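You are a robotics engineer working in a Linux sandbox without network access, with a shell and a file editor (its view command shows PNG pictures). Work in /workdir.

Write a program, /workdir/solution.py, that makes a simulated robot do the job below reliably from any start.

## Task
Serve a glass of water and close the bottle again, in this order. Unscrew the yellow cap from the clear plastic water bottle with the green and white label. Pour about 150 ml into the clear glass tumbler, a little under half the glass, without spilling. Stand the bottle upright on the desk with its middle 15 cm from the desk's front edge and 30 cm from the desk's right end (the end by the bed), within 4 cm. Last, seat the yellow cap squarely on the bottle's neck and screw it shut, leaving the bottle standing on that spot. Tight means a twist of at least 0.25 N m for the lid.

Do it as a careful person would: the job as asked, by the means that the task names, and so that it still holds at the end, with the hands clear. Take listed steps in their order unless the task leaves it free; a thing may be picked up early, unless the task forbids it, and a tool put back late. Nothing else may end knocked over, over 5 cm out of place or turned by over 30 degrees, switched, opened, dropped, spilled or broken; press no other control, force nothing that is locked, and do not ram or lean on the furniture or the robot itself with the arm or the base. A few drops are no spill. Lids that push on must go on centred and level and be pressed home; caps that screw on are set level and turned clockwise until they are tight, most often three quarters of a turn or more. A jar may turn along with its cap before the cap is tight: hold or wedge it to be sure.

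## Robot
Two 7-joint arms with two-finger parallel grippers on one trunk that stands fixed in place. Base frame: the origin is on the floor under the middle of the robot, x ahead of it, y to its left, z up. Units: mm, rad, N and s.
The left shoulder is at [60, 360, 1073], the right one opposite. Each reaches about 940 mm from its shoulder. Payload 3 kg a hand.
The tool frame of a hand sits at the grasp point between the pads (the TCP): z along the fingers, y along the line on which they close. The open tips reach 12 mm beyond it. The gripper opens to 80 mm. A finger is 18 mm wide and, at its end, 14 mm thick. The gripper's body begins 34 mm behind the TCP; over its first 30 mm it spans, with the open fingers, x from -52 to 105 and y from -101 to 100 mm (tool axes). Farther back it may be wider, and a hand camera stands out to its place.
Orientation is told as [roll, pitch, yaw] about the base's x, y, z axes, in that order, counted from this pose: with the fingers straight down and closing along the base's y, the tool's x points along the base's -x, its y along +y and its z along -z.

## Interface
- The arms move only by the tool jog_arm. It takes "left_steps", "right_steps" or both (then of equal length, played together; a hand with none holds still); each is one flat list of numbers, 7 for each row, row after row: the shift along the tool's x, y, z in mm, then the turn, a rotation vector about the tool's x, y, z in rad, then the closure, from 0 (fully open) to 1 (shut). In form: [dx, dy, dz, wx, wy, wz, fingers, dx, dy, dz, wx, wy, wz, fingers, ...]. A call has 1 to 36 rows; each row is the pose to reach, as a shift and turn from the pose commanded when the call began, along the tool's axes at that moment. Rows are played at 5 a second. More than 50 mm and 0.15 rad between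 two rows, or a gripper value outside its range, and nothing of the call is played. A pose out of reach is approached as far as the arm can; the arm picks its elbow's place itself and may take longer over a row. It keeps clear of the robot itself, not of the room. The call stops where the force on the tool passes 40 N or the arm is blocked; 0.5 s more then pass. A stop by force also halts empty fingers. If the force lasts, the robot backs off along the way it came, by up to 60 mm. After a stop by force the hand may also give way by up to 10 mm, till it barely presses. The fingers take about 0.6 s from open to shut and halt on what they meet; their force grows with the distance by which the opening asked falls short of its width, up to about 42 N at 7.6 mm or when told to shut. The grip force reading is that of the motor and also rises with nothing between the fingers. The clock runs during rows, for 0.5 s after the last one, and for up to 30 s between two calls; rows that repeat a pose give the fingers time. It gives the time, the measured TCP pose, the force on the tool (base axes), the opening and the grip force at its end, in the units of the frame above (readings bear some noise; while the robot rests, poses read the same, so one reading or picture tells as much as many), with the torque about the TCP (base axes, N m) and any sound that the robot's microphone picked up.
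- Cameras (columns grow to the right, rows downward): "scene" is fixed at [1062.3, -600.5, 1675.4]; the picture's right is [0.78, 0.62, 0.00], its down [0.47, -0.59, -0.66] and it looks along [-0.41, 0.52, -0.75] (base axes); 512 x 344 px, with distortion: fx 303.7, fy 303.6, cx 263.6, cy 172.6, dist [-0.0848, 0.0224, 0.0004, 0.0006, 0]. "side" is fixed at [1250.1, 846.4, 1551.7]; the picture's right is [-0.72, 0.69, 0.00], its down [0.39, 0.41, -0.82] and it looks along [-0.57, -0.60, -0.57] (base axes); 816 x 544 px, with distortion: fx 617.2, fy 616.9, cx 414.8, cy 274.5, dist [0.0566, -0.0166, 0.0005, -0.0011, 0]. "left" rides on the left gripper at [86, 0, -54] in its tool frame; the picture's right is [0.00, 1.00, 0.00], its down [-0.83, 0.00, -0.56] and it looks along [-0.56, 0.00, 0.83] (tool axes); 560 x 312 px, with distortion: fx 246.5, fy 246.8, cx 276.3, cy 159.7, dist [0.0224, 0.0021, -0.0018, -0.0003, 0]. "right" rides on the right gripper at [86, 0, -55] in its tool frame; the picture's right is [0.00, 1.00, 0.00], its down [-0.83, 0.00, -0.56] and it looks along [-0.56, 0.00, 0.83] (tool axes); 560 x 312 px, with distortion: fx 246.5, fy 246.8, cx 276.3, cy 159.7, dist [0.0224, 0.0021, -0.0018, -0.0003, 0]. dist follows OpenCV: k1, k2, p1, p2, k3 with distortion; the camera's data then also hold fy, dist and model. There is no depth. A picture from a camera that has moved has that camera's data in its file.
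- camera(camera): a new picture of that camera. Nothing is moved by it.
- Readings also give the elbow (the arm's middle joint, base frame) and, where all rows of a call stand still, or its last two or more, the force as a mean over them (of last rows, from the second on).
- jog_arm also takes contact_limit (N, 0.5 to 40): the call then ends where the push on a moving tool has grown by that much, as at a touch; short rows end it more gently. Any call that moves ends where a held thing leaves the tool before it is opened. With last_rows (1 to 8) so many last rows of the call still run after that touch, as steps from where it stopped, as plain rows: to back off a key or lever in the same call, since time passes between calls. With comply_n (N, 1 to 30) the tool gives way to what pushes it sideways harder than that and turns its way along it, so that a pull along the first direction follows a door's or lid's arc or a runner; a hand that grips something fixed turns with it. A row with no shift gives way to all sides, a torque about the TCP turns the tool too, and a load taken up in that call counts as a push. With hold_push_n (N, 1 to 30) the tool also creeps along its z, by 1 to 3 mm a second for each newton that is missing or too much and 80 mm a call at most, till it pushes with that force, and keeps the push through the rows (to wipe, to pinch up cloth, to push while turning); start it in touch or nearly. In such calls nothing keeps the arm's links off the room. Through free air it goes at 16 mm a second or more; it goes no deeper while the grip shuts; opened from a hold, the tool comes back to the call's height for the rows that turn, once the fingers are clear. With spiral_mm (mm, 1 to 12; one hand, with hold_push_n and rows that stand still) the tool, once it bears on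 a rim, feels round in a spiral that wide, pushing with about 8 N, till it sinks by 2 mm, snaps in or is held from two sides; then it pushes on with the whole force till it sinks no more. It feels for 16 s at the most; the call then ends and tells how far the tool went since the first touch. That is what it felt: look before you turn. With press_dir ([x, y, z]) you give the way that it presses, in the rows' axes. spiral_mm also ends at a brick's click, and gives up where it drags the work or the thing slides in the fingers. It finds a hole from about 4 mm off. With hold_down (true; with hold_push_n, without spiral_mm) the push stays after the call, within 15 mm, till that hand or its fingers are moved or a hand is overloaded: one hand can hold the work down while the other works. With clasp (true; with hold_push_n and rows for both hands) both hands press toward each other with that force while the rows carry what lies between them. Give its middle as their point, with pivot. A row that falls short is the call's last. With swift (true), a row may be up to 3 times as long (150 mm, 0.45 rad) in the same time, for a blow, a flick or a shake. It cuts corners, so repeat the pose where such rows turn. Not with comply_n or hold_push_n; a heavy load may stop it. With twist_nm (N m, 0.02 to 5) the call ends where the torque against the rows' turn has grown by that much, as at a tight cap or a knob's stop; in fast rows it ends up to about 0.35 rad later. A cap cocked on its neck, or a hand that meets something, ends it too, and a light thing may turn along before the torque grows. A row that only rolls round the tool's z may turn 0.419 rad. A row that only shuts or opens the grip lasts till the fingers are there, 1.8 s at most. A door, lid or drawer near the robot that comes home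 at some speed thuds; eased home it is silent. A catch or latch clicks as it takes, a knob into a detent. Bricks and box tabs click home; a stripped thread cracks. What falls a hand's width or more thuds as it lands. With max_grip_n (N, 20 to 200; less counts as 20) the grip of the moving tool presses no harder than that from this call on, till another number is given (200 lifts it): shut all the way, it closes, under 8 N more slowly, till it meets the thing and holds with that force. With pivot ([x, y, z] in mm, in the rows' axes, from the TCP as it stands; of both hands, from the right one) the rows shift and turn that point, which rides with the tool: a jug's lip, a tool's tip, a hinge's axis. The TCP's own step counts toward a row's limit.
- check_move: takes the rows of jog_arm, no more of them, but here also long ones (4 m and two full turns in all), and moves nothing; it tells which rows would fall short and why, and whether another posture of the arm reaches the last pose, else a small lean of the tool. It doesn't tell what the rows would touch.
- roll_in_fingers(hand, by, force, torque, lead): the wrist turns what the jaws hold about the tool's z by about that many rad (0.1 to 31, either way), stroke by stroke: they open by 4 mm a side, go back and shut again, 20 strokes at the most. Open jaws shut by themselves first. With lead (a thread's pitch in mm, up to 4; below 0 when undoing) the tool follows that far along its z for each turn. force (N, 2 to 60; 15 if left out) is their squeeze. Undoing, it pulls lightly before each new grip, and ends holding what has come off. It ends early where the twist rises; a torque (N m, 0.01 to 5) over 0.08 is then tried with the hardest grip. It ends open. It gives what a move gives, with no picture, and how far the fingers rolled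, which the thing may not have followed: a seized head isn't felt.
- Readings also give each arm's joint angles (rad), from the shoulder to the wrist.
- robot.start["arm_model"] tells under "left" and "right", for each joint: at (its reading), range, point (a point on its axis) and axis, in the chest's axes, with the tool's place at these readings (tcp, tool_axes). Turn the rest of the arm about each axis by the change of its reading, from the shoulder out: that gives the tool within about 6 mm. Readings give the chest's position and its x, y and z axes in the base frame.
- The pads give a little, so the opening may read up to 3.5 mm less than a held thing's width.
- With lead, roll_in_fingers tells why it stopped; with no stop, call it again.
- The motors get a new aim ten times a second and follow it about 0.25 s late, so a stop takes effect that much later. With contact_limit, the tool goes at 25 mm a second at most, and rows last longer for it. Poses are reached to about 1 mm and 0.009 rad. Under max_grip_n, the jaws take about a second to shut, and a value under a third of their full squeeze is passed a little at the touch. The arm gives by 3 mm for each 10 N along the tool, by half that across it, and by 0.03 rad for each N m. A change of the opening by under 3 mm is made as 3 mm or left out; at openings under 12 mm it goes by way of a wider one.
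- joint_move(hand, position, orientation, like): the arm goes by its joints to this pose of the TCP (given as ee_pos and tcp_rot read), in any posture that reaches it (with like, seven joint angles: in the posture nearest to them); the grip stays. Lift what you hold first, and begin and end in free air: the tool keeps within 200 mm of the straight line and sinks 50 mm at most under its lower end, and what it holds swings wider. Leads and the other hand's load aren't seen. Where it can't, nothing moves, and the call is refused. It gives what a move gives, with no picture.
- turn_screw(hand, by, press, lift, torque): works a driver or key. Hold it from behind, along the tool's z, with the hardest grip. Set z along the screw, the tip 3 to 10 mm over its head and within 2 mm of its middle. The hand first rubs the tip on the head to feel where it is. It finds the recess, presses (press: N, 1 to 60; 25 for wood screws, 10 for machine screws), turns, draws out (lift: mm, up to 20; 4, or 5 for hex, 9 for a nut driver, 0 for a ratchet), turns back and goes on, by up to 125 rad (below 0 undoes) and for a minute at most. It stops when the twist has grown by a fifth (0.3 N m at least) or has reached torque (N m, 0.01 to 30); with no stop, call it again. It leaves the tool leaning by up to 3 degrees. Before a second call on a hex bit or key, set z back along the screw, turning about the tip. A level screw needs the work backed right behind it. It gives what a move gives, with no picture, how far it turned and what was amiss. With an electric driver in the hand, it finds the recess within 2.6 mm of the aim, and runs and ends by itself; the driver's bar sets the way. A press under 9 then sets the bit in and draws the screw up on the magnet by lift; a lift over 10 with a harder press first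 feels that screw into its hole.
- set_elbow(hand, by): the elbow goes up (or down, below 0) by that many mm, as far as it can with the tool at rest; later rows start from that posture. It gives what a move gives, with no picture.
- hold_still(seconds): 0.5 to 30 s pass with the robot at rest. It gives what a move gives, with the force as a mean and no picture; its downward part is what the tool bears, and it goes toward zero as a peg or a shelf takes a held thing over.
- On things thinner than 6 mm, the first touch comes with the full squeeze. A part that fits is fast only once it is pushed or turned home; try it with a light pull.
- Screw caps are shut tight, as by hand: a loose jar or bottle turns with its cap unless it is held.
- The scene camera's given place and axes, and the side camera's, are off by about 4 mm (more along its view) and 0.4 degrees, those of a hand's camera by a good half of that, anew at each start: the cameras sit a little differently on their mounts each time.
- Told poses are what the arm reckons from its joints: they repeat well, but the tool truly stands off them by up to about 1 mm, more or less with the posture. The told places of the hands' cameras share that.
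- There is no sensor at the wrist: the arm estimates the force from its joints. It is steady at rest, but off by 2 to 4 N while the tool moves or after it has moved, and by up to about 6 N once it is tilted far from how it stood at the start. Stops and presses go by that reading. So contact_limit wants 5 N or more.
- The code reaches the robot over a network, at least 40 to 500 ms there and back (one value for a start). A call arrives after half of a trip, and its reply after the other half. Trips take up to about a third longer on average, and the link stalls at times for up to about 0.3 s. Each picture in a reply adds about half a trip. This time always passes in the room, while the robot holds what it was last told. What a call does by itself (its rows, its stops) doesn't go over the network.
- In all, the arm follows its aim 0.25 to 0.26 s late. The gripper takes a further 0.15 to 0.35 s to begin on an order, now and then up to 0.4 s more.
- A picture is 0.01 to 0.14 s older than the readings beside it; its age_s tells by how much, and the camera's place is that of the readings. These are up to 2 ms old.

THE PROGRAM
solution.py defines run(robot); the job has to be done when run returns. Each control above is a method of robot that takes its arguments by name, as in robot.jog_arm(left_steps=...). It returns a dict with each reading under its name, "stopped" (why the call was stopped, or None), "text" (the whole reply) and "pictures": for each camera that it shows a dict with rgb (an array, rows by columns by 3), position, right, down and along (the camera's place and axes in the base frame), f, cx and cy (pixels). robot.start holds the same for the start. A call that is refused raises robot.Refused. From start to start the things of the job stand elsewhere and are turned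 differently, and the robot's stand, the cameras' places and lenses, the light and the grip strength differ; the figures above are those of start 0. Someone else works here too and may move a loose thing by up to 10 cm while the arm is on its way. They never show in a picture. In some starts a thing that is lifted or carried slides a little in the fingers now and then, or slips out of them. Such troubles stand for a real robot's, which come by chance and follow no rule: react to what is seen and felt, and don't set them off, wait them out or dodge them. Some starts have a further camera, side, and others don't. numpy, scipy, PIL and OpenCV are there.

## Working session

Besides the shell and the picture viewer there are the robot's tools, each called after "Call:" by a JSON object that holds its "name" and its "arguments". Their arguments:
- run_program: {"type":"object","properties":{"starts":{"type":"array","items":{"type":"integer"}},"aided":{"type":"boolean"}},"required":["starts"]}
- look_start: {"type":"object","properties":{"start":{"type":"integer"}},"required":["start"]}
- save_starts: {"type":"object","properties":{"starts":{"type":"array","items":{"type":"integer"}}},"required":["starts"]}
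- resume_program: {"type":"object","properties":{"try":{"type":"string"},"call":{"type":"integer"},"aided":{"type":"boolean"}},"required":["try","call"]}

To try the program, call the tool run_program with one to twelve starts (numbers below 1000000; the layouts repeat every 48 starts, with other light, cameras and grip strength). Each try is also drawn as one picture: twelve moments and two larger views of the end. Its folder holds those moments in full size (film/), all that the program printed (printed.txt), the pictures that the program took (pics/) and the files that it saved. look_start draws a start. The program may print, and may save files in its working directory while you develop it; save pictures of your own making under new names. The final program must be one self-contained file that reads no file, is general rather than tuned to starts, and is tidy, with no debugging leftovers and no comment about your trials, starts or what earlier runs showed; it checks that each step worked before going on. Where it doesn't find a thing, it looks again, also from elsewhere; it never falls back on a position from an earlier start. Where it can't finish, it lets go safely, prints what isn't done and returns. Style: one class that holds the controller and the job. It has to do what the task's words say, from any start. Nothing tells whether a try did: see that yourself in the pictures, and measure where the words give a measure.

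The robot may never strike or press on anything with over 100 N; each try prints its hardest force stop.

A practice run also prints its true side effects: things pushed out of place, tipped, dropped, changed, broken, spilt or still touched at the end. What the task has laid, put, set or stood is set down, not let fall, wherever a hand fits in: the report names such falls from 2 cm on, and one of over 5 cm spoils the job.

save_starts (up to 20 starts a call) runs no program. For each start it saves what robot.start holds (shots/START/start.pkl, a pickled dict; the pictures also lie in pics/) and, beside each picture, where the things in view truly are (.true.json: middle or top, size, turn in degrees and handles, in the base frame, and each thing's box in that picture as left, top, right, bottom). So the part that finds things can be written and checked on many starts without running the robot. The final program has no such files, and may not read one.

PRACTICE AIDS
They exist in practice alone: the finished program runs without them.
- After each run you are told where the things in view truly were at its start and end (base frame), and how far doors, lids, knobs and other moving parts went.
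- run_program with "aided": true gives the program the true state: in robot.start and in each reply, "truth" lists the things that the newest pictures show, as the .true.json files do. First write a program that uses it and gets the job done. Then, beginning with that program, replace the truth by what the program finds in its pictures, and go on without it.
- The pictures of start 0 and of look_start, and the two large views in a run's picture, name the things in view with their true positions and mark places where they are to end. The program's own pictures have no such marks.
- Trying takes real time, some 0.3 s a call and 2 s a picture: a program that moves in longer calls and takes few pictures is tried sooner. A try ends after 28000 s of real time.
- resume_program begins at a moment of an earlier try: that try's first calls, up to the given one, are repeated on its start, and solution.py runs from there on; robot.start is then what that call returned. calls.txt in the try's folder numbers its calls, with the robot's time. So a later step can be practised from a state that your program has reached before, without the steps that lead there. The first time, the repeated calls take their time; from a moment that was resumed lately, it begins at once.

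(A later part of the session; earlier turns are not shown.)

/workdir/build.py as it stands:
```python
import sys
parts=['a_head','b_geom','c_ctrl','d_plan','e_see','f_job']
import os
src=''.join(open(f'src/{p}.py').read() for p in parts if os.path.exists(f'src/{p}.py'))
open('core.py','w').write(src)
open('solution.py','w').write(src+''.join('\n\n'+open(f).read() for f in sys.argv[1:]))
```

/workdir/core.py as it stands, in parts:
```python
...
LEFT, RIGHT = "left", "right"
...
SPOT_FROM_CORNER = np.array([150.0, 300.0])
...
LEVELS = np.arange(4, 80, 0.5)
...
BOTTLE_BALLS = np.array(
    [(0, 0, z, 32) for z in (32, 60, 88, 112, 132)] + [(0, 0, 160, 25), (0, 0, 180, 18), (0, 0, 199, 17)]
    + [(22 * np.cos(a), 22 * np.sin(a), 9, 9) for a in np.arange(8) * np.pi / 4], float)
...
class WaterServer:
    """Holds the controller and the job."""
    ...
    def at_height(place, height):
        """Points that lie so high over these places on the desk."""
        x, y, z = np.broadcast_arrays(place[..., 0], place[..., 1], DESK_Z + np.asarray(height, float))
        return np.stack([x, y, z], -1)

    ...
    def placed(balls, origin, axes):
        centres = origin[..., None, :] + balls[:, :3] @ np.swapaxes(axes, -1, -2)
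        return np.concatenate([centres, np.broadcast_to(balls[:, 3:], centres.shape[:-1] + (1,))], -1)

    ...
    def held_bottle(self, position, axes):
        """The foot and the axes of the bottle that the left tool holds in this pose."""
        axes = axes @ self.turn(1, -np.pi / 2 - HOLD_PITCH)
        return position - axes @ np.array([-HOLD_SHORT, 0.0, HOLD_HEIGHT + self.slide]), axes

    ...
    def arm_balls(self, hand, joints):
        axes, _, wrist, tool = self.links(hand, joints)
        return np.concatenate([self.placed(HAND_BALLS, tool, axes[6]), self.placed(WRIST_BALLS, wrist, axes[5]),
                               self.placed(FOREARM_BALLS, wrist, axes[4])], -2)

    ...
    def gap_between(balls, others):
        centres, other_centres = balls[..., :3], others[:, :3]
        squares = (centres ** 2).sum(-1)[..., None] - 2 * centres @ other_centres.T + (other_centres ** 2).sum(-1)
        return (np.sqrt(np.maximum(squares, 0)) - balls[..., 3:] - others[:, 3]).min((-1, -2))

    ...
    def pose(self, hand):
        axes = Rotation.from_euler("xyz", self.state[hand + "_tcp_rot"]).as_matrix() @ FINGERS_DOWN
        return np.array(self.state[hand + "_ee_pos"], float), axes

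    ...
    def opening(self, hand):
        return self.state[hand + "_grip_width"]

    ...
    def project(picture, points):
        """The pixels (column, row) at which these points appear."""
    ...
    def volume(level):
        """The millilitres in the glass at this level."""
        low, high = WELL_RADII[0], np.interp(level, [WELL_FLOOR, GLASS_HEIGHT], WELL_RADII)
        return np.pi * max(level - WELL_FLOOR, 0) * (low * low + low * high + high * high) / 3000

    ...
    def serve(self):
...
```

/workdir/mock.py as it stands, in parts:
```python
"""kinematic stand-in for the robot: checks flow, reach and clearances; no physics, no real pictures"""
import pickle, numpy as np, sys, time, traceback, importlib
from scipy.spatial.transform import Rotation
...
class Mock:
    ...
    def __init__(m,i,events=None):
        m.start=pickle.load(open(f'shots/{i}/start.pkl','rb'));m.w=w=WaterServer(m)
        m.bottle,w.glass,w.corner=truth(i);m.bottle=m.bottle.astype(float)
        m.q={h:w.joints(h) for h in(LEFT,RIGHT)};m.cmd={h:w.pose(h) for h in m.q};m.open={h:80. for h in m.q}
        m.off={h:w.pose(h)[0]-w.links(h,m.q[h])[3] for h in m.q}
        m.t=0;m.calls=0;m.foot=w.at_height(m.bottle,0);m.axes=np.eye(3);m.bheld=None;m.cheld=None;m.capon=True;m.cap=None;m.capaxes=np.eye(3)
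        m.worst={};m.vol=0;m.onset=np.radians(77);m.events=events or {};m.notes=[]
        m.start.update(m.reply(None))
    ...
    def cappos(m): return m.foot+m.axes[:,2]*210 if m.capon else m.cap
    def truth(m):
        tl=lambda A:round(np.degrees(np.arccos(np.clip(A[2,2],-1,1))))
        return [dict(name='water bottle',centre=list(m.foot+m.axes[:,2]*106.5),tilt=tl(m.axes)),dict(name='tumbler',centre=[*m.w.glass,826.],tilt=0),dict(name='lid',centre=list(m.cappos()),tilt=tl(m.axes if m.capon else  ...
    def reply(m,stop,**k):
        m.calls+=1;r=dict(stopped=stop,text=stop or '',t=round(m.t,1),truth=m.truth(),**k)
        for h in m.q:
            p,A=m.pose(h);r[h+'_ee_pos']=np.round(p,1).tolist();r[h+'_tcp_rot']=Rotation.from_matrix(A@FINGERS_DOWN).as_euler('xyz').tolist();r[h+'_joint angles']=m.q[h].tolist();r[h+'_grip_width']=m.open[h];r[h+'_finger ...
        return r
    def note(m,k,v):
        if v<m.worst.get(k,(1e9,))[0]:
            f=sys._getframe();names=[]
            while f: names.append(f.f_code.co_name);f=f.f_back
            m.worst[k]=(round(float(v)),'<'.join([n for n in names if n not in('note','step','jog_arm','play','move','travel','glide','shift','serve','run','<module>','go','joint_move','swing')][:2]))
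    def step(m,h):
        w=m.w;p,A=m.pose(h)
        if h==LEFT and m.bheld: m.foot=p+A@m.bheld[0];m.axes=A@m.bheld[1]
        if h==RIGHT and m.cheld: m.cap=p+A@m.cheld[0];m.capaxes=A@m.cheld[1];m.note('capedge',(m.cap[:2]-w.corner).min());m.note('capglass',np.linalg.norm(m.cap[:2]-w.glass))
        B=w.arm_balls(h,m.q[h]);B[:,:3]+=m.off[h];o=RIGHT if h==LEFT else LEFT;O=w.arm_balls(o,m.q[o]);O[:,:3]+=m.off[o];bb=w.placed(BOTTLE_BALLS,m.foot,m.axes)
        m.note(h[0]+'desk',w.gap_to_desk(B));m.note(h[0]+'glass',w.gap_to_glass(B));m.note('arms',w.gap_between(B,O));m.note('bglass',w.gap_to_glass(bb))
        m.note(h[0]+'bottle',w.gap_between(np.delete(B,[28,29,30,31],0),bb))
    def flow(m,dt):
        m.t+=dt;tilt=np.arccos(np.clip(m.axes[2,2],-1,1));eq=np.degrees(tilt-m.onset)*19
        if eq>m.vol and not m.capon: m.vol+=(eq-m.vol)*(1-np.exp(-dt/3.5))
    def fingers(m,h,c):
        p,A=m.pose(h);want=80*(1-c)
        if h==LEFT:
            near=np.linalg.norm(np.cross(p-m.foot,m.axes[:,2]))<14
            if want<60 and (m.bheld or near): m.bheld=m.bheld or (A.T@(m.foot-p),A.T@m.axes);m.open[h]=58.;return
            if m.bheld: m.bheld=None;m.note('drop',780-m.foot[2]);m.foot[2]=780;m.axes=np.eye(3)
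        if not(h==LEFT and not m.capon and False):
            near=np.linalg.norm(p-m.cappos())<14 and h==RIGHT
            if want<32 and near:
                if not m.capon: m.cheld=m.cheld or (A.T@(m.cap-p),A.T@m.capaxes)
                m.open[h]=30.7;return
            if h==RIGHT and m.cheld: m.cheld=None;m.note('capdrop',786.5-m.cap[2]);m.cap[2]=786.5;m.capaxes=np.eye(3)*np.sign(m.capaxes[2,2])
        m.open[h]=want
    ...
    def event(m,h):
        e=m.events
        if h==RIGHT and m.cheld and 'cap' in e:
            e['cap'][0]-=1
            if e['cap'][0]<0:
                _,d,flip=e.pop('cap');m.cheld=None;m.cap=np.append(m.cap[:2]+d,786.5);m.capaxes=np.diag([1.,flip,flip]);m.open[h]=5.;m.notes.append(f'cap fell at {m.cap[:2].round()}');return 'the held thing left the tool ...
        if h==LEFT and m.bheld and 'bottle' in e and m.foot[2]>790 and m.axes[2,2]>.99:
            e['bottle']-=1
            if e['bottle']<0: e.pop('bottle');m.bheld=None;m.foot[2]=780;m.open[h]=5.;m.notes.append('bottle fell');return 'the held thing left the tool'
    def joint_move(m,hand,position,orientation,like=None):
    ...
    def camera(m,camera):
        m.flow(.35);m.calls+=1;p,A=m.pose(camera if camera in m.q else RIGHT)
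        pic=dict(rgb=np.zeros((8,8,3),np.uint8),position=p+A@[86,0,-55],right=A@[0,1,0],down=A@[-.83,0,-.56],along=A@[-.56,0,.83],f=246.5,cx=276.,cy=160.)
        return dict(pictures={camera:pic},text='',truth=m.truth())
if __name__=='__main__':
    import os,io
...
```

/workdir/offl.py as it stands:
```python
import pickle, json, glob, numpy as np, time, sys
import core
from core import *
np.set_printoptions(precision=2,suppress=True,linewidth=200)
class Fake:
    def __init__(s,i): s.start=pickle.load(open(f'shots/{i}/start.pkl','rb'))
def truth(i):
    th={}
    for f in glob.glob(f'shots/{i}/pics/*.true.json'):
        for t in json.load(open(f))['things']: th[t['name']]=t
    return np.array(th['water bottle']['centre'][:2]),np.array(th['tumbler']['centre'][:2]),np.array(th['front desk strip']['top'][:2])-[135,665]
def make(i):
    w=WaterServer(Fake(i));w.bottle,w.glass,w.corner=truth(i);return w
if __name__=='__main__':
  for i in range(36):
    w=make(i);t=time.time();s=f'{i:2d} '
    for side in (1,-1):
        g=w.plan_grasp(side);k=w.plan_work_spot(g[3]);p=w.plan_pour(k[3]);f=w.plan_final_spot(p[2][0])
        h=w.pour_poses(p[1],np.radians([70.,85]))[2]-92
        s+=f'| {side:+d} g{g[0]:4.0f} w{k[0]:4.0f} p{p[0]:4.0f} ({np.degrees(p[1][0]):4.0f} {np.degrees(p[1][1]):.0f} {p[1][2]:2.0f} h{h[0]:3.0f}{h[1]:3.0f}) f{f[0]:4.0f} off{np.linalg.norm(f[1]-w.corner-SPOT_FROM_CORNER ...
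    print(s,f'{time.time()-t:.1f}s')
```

```bash
cd /workdir && cp dev1.py dev1_old.py && cat > dev1.py <<'E'
import pickle, sys, traceback
np.set_printoptions(precision=2,suppress=True,linewidth=200)
LOG=open('log.txt','w')
def log(*a): print(*a,file=LOG,flush=True)
def short(v):
    if isinstance(v,tuple): return '('+', '.join(short(x) for x in v)+')'
    if isinstance(v,(float,np.floating)): return f'{v:.2f}'
    if isinstance(v,np.ndarray): return str(np.round(v,1)) if v.size<8 else '..'
    if isinstance(v,(list,dict)) or callable(v): return '..'
    return str(v)[:70]
class Base(WaterServer):
    def __init__(s,robot):
        s.truth={};s.n=0;s.depth=0;super().__init__(robot)
    def take_reply(s,r,resync=()):
        for t in (r.get('truth') or []):
            o=s.truth.get(t['name'])
            if o and t['name']=='tumbler' and np.linalg.norm(np.subtract(o['centre'],t['centre']))>1.8: log('!! GLASS MOVED',o['centre'],t['centre'],s.state.get('t'))
            s.truth[t['name']]=t
        x=' | '.join(l for l in r['text'].split('\n') if not l.startswith(('left_','right_','chest','t:','left joints','right joints','taken')))
        if x and 't' in r: log('   >> t',r['t'],x.replace('; the commanded pose now lies on the row\'s line, as far along as the tool got','').replace('; the commanded pose is now the measured one','')[:230],'L',r['left_ee_pos'],r['left_grip_width'],'R',r['right_ee_pos'],r['right_grip_width'])
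        return super().take_reply(r,resync)
    def picture(s,c,tag=None):
        p=super().picture(c);tag=tag or sys._getframe(1).f_code.co_name;s.n+=1
        pickle.dump(dict(pic=p,st={k:v for k,v in s.state.items() if k not in('text','truth','arm_model')},truth={k:v for k,v in s.truth.items() if k in('water bottle','tumbler','lid','front desk strip')},slide=s.slide,hold=s.held_bottle(*s.pose(LEFT)),own={k:getattr(s,k) for k in('glass','bottle','cap','corner','level','poured','tilt','first_hold')},err={k:v.copy() for k,v in s.mount_error.items()}),open(f'{s.n:03d}_{tag}_{c}.pkl','wb'))
        return p
    def tc(s,n): return np.array(s.truth[n]['centre'])
    def tell(s,name):
        T=s.truth
        if name=='see_glass' and 'tumbler' in T: return f"true {T['tumbler']['centre'][:2]}"
        if name in('see_cap','see_gap') and 'lid' in T: return f"true {T['lid']['centre']} {T['lid']['tilt']}"
        if name in('sight_bottle','see_ring') and 'water bottle' in T: return f"true {T['water bottle']['centre']} {T['water bottle']['tilt']}"+(f" lid {T['lid']['centre']}" if name=='see_ring' else f" own {np.round(s.bottle,1)}")
        if name=='sight_held_bottle':
            f,A=s.held_bottle(*s.pose(LEFT));return f"open {s.opening(LEFT)}"+(f" true {np.round(A.T@(s.tc('water bottle')-f)-[0,0,106.5+s.slide],1)} {T['water bottle']['tilt']}" if 'water bottle' in T else '')
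        if name=='water_level': return f"tilt {np.degrees(s.tilt):.1f} poured {s.poured:.0f}"
        if name=='centre_over_cap': return f"err {s.mount_error}"
        if name in('meter','pour'): return f"poured {s.poured:.0f} level {s.level} {s.volume(s.level):.0f}"
        return ''
def traced(name):
    def f(s,*a,**k):
        big=not name.startswith(('see_','sight_','water_','plan_'))
        if big: log('  '*s.depth+f"{name} t={s.state['t']}",*map(short,a));s.depth+=1
        try: r=getattr(super(Traced,s),name)(*a,**k)
        finally: s.depth-=big
        x=s.tell(name)
        if not big or r is not None or x: log('  '*s.depth+f"#{s.n} {name} ->",short(r),x)
        return r
    return f
class Traced(Base): pass
for _n in 'see_corner see_glass see_cap see_ring see_gap see_hollow sight_bottle sight_held_bottle water_level plan_grasp plan_pour plan_stand find_glass find_cap centre_over_cap take_bottle set_down regrip carry unscrew put_cap_down pick_cap turn_cap_over lay_cap_aside seat_cap tighten meter pour stand_on_spot close_bottle clear_left clear_right park_right'.split(): setattr(Traced,_n,traced(_n))
def run(robot):
    try: s=Traced(robot);s.serve();print('end',s.steps_done,round(s.poured),s.level)
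    except Exception: log(traceback.format_exc());print(traceback.format_exc()[-300:])
E
python3 - <<'E'
s=open('/workdir/mock.py').read()
s=s[:s.index("if __name__=='__main__':")]
def sub(a,b):
    global s
    assert a in s,a;s=s.replace(a,b,1)
sub("m.bottle,w.glass,w.corner=truth(i);","m.rng=np.random.default_rng(i+int(os.environ.get('SEED',0)));m.limp=False;m.bottle,w.glass,w.corner=truth(i);")
sub("import pickle, numpy","import os, pickle, numpy")
sub("""        if h==LEFT:
            near=""","""        if h==LEFT:
            if m.limp and c>.9: return
            m.limp=False
            near=""")
sub("""m.bheld=None;m.foot[2]=780;m.open[h]=5.;m.notes.append('bottle fell');return 'the held thing left the tool'""","""m.bheld=None;m.foot[2]=780;m.open[h]=51.;m.limp=True;m.notes.append('bottle fell')
        if h==LEFT and m.bheld and 'glass' in e:
            e['glass'][0]-=1
            if e['glass'][0]<0:
                d=e.pop('glass')[1];g=m.w.glass+d
                if np.linalg.norm(g-m.foot[:2])>150 and 45<g[0]-m.w.corner[0]<240 and np.linalg.norm(g-m.w.corner-SPOT_FROM_CORNER)>100: m.w.glass=g;m.notes.append('glass moved')""")
sub("if h==RIGHT and m.cheld: m.cheld=None;m.note('capdrop',786.5-m.cap[2]);m.cap[2]=786.5;m.capaxes=np.eye(3)*np.sign(m.capaxes[2,2])","""if h==RIGHT and m.cheld:
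                m.cheld=None;m.note('capdrop',786.5-m.cap[2]);m.cap[2]=786.5
                if abs(m.capaxes[2,2])>.6: m.capaxes=np.diag([1.,1,1] if m.capaxes[2,2]>0 else [1.,-1,-1])""")
sub("near=np.linalg.norm(p-m.cappos())<14 and h==RIGHT","near=np.linalg.norm(p-m.cappos())<15 and h==RIGHT")
sub("return dict(pictures={camera:pic},text='',truth=m.truth())","pic['A']=A;pic['hand']=camera;pic['true']=pic['position'].copy();pic['position']=pic['position']+A@m.bias[camera];return dict(m.reply(None),pictures={camera:pic})")
sub("m.worst={};","m.worst={};m.bias={h:m.rng.normal(0,2,3)*[1,1,0] for h in m.q};")
sub("m.flow(.35);m.calls+=1;","m.flow(.35);")
s+='''
def seeing(m,cls):
    def vis(s,p,P):
        u,v=s.project(p,P)
        if not(8<u<552 and 8<v<304 and (P-p['position'])@p['along']>20): return False
        if p['hand']==RIGHT:
            ray=P+np.linspace(0,1,40)[:,None]*(p['true']-P);ray=ray[np.linalg.norm(ray-P,axis=1)>45]
            if len(ray) and m.w.gap_between(np.column_stack([ray,np.zeros(len(ray))]),np.vstack([m.w.arm_balls(LEFT,m.q[LEFT]),m.w.placed(BOTTLE_BALLS,m.foot,m.axes)]))<0: return False
        return True
    def found(s,p,P,places,tol=5):
        x=P[:2]+(p['position']-p['true'])[:2]+m.rng.normal(0,.4,2)
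        return (x,.85) if vis(s,p,P) and np.linalg.norm(places[:,:2]-x,axis=1).min()<tol else (places[m.rng.integers(len(places)),:2],.2)
    class T(cls):
        def see_corner(s,p): return m.w.corner+6+m.rng.normal(0,3,2),.9
        def see_glass(s,ps,places): return max((found(s,p,m.w.at_height(m.w.glass,70),places) for p in ps),key=lambda r:r[1])
        def see_cap(s,p,places,bottom,top):
            c=m.cappos();return found(s,p,c,places) if (c[2]>900)==(bottom>100) and not m.cheld else (places[0],.1)
        def see_ring(s,p,g): return found(s,p,m.foot+m.axes[:,2]*201,g[None],20)
        def see_hollow(s,p,pl): return m.capaxes[2,2]<0
        def see_gap(s,p,pl): return 0. if m.capon else min(12,m.cap[2]-989.5) if m.cheld and np.linalg.norm(m.cap[:2]-m.foot[:2])<8 else 12.
        def sight_held_bottle(s,*a):
            s.picture(LEFT);f,A=s.held_bottle(*s.pose(LEFT));d=(m.foot-f)@A-[0,0,s.slide]+[6,(m.bias[LEFT]-s.mount_error[LEFT])[1],0];return d,.8 if abs(d[2])<12 else .2
        def see_label(s,p,feet,step):
            x,c=found(s,p,m.foot+[0,0,65],feet);return np.append(x,780),c
        def far_wall(s,*a): return np.zeros((len(LEVELS),1,3))
        def water_level(s,*a): return np.interp(m.vol,[s.volume(h) for h in range(11,90)],range(11,90))+m.rng.normal(0,1) if m.vol>8 else 0.
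        def picture(s,c): return WaterServer.picture(s,c)
    return T
if __name__=='__main__':
    import io,contextlib
    os.makedirs('/tmp/mock',exist_ok=True)
    ev=eval(sys.argv[2]) if len(sys.argv)>2 else (lambda i:{})
    for i in eval(sys.argv[1]):
        src=open('core.py').read()+open('dev1.py').read().replace("open('log.txt'",f"open('/tmp/mock/log{i}.txt'").replace('class Traced(Base)','class Traced(SEE(Base))')
        m=Mock(i,ev(i));t=time.time();S=dict(SEE=lambda c:seeing(m,c));exec(compile(src,'solution.py','exec'),S)
        w=S['Traced'](m);out=io.StringIO()
        try:
            with contextlib.redirect_stdout(out): w.serve()
            res='ok' if not out.getvalue() else 'FAIL '+out.getvalue().replace('\\n',' ')
        except Exception as e: res='FAIL '+repr(e)+' @'+'<'.join(f'{f.name}:{f.lineno}' for f in traceback.extract_tb(e.__traceback__)[::-1][:4])
        m.note('off',-np.linalg.norm(m.foot[:2]-m.w.corner-SPOT_FROM_CORNER));m.note('vol',-abs(m.vol-150))
        lim=dict(ldesk=3,rdesk=-3,lglass=3,rglass=3,arms=2,bglass=5,lbottle=-6,rbottle=2,lmiss=-2,rmiss=-2,swingmiss=-2,capedge=45,capglass=70,drop=-4,capdrop=-14,capaim=-4,off=-32,vol=-12,bedge=30)
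        print(i,res,f't={m.t:.0f} calls={m.calls} cpu={time.time()-t:.0f} vol={m.vol:.0f} off={-m.worst["off"][0]}',{k:v for k,v in m.worst.items() if v[0]<lim[k]},*m.notes,flush=True)
'''
sub("m.foot=p+A@m.bheld[0];m.axes=A@m.bheld[1]","m.foot=p+A@m.bheld[0];m.axes=A@m.bheld[1];m.axes[2,2]>.999 and m.note('bedge',m.foot[0]-w.corner[0])")
sub("'joint_move','swing')","'joint_move','swing','f')")
open('/workdir/mock.py','w').write(s)
E
python3 build.py dev1.py; time python3 mock.py "[0]"; cut -c1-170 /tmp/mock/log0.txt | grep -v water_level
```

```text
0 ok t=251 calls=150 cpu=3 vol=146 off=7 {}
#0 see_corner -> ([ 579.9 -521.2], 0.90) 
#0 see_cap -> ([663.9 585.8], 0.20) true [np.float64(736.0), np.float64(247.0), np.float64(990.0)] 0
#0 see_cap -> ([735.8 245.8], 0.85) true [np.float64(736.0), np.float64(247.0), np.float64(990.0)] 0
find_glass t=9.5 ..
  #0 see_glass -> ([ 822.7 -246.6], 0.85) true [np.float64(823.0), np.float64(-245.0)]
  #0 see_glass -> ([ 822.7 -245.9], 0.85) true [np.float64(823.0), np.float64(-245.0)]
  #0 see_glass -> ([ 823.2 -246.1], 0.85) true [np.float64(823.0), np.float64(-245.0)]
  #0 see_glass -> ([ 824.6 -245.5], 0.85) true [np.float64(823.0), np.float64(-245.0)]
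  #0 see_glass -> ([ 824.2 -244.8], 0.85) true [np.float64(823.0), np.float64(-245.0)]
#0 find_glass -> True 
take_bottle t=16.7
  #0 plan_grasp -> (31.49, -0.73, [-0.2 -0.3 -0.1  2.5  1.8  1.  -2.3], [ 0.   0.5  0.   2.1  2.3  1.  -2.7]) 
  #0 plan_pour -> (9.57, [-1.1  1.4 14. ], ..) 
  #0 plan_stand -> (28.94, [ 724.9 -226.2], -1.19, [ 0.6  1.1  0.2  1.1  2.1  0.6 -2.5]) 
  #0 plan_grasp -> (18.75, 0.29, [ 2.3  1.  -2.1  2.5 -1.8  0.  -3.6], [ 1.2  0.9 -1.   2.  -2.3  0.5 -3. ]) 
  #0 plan_pour -> (-1990.79, [-0.6  1.4 14. ], ..) 
  #0 plan_stand -> (25.48, [ 724.9 -226.2], -0.43, [ 1.2  1.2 -0.8  1.  -2.2  0.3 -3.3]) 
  #0 plan_grasp -> (31.49, -0.73, [-0.2 -0.3 -0.1  2.5  1.8  1.  -2.3], [ 0.   0.5  0.   2.1  2.3  1.  -2.7]) 
  #0 see_glass -> ([ 824.1 -245.5], 0.85) true [np.float64(823.0), np.float64(-245.0)]
  #0 sight_bottle -> True true [np.float64(736.0), np.float64(247.0), np.float64(886.5)] 0 own [735.4 246.6]
  #0 sight_bottle -> True true [np.float64(736.0), np.float64(247.0), np.float64(886.5)] 0 own [735.9 246.4]
  #0 sight_bottle -> True true [np.float64(736.0), np.float64(247.0), np.float64(886.5)] 0 own [735.7 246.8]
  #0 sight_held_bottle -> ([ 6.1  0.1 -0. ], 0.80) open 58.0 true [ 0.1  0.4 -0. ] 0
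#0 plan_stand -> (31.49, [629.9 128.8], -0.86, [ 0.1  0.4  0.1  2.3  2.4  1.1 -2.9]) 
#0 plan_stand -> (31.49, [629.9 128.8], -0.86, [ 0.1  0.4  0.1  2.3  2.4  1.1 -2.9]) 
carry t=33.5 [629.9 128.8] -0.86
  #0 see_glass -> ([ 824.3 -245.1], 0.85) true [np.float64(823.0), np.float64(-245.0)]
  #0 sight_held_bottle -> ([ 6.   0.2 -0. ], 0.80) open 58.0 true [ 0.   0.4 -0. ] 0
#0 carry -> True 
set_down t=46.2
   >> t 48.7 the force on the tool changed by as much as was asked L [627.3, 131.9, 908.9] 58.0 R [824.0, -324.0, 1020.5] 80.0
centre_over_cap t=48.7
  #0 see_cap -> ([631.4 129.3], 0.85) true [np.float64(630.2678153343405), np.float64(129.07484331404095), np.float64(986.8951093309121)] 0
  #0 see_gap -> 0.00 true [np.float64(630.2678153343405), np.float64(129.07484331404095), np.float64(986.8951093309121)] 0
  #0 see_cap -> ([630.8 128.4], 0.85) true [np.float64(630.2678153343405), np.float64(129.07484331404095), np.float64(986.8951093309121)] 0
  #0 see_gap -> 0.00 true [np.float64(630.2678153343405), np.float64(129.07484331404095), np.float64(986.8951093309121)] 0
#0 centre_over_cap -> [630.6 129.2] err {'left': array([0.  , 0.11, 0.  ]), 'right': array([ 0.4 , -0.67,  0.  ])}
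unscrew t=56.8 [630.6 129.2]
   >> t 85.2 it has come off its thread and is still held L [627.3, 131.9, 908.9] 58.0 R [631.8, 128.9, 1001.6] 31.0
  #0 see_gap -> 12 true [np.float64(632.1859701213373), np.float64(127.27915745454692), np.float64(1018.9065881553453)] 0
lay_cap_aside t=88.6
  put_cap_down t=88.6 [ 704.9 -406.2]
   >> t 95.4 the force on the tool changed by as much as was asked L [627.3, 131.9, 908.9] 58.0 R [704.9, -406.2, 792.5] 30.7
  #0 see_cap -> ([ 705.9 -407.8], 0.85) true [np.float64(705.2694504244366), np.float64(-407.7634023426259), np.float64(786.5)] 0
  #0 see_hollow -> False 
pour t=98.3
  find_glass t=98.3
    #0 see_glass -> ([ 824.  -244.6], 0.85) true [np.float64(823.0), np.float64(-245.0)]
    #0 see_glass -> ([ 823.7 -245. ], 0.85) true [np.float64(823.0), np.float64(-245.0)]
    #0 see_glass -> ([ 822.7 -244.8], 0.85) true [np.float64(823.0), np.float64(-245.0)]
    #0 see_glass -> ([ 823.6 -244.7], 0.85) true [np.float64(823.0), np.float64(-245.0)]
  #0 find_glass -> True 
  #0 plan_pour -> (10.50, [-1.1  1.4 14. ], ..) 
  carry t=106.8 [ 719.4 -259.3] -1.12
    #0 see_glass -> ([ 824.  -244.8], 0.85) true [np.float64(823.0), np.float64(-245.0)]
    #0 sight_held_bottle -> ([6.  0.1 0. ], 0.80) open 58.0 true [0.  0.4 0. ] 0
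  #0 carry -> True 
  #0 see_glass -> ([ 822.9 -244.8], 0.85) true [np.float64(823.0), np.float64(-245.0)]
  #0 sight_held_bottle -> ([ 6.1  0.  -0. ], 0.80) open 58.0 true [ 0.1  0.5 -0. ] 60
  meter t=145.4
  #0 meter -> None poured 149 level 53.95172833424364 145
  #0 sight_held_bottle -> ([ 6.   0.  -0.1], 0.80) open 58.0 true [ 0.   0.5 -0.1] 0
#0 pour -> None poured 149 level 53.95172833424364 145
stand_on_spot t=178.4
  #0 plan_stand -> (28.49, [ 724.9 -226.2], -1.19, [ 0.5  1.1  0.2  1.1  2.1  0.6 -2.5]) 
  carry t=178.4 [ 724.9 -226.2] -1.19
    #0 sight_held_bottle -> ([ 6.  -0.1 -0. ], 0.80) open 58.0 true [ 0.   0.4 -0. ] 0
  #0 carry -> True 
  regrip t=184.6
    set_down t=184.6
   >> t 187.1 the force on the tool changed by as much as was asked L [723.4, -222.5, 909.0] 58.0 R [823.4, -322.5, 1019.5] 56.0
    #0 sight_bottle -> True true [np.float64(725.3285088168701), np.float64(-226.0713677385517), np.float64(886.5)] 0 own [ 724.5 -225.5]
    #0 sight_bottle -> True true [np.float64(725.3285088168701), np.float64(-226.0713677385517), np.float64(886.5)] 0 own [ 724.7 -226.1]
    #0 sight_held_bottle -> ([ 6.4  0.2 -0. ], 0.80) open 58.0 true [ 0.4  0.6 -0. ] 0
close_bottle t=196.7
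  pick_cap t=196.7 (0.00)
    #0 see_cap -> ([ 705.5 -407.4], 0.85) true [np.float64(705.2694504244366), np.float64(-407.7634023426259), np.float64(786.5)] 0
    #0 see_hollow -> False 
  #0 pick_cap -> True 
  seat_cap t=204.1
    #0 see_ring -> ([ 726.2 -226.1], 0.85) true [np.float64(725.3285088168701), np.float64(-226.0713677385517), np.float64(886.5)] 0 lid [np.float64(724.3412418220901), n
    #0 see_ring -> ([ 724.8 -226.4], 0.85) true [np.float64(725.3285088168701), np.float64(-226.0713677385517), np.float64(886.5)] 0 lid [np.float64(725.9648684849149), n
   >> t 213.4 the force on the tool changed by as much as was asked L [723.1, -222.2, 912.0] 58.0 R [724.8, -226.3, 1000.4] 30.7
    #0 see_gap -> 3.96 true [np.float64(724.5638377779194), np.float64(-226.68576735158587), np.float64(993.4580810063935)] 0
  #0 seat_cap -> True 
  tighten t=213.7
   >> t 238.7 the twist at the wrist rose to the torque asked for L [723.1, -222.2, 912.0] 58.0 R [724.8, -226.3, 997.4] 48.0
    #0 see_cap -> ([ 725.7 -226.1], 0.85) true [np.float64(725.3285088168701), np.float64(-226.0713677385517), np.float64(990.0)] 0
    #0 see_gap -> 0.00 true [np.float64(725.3285088168701), np.float64(-226.0713677385517), np.float64(990.0)] 0
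  #0 tighten -> True 
clear_left t=241.7
clear_right t=247.7
  #0 see_cap -> ([ 725.2 -225.8], 0.85) true [np.float64(725.3285088168701), np.float64(-226.0713677385517), np.float64(990.0)] 0
  #0 see_gap -> 0.00 true [np.float64(725.3285088168701), np.float64(-226.0713677385517), np.float64(990.0)] 0
  park_right t=248.0
real	0m3.794s
user	0m3.858s
sys	0m0.126s
```

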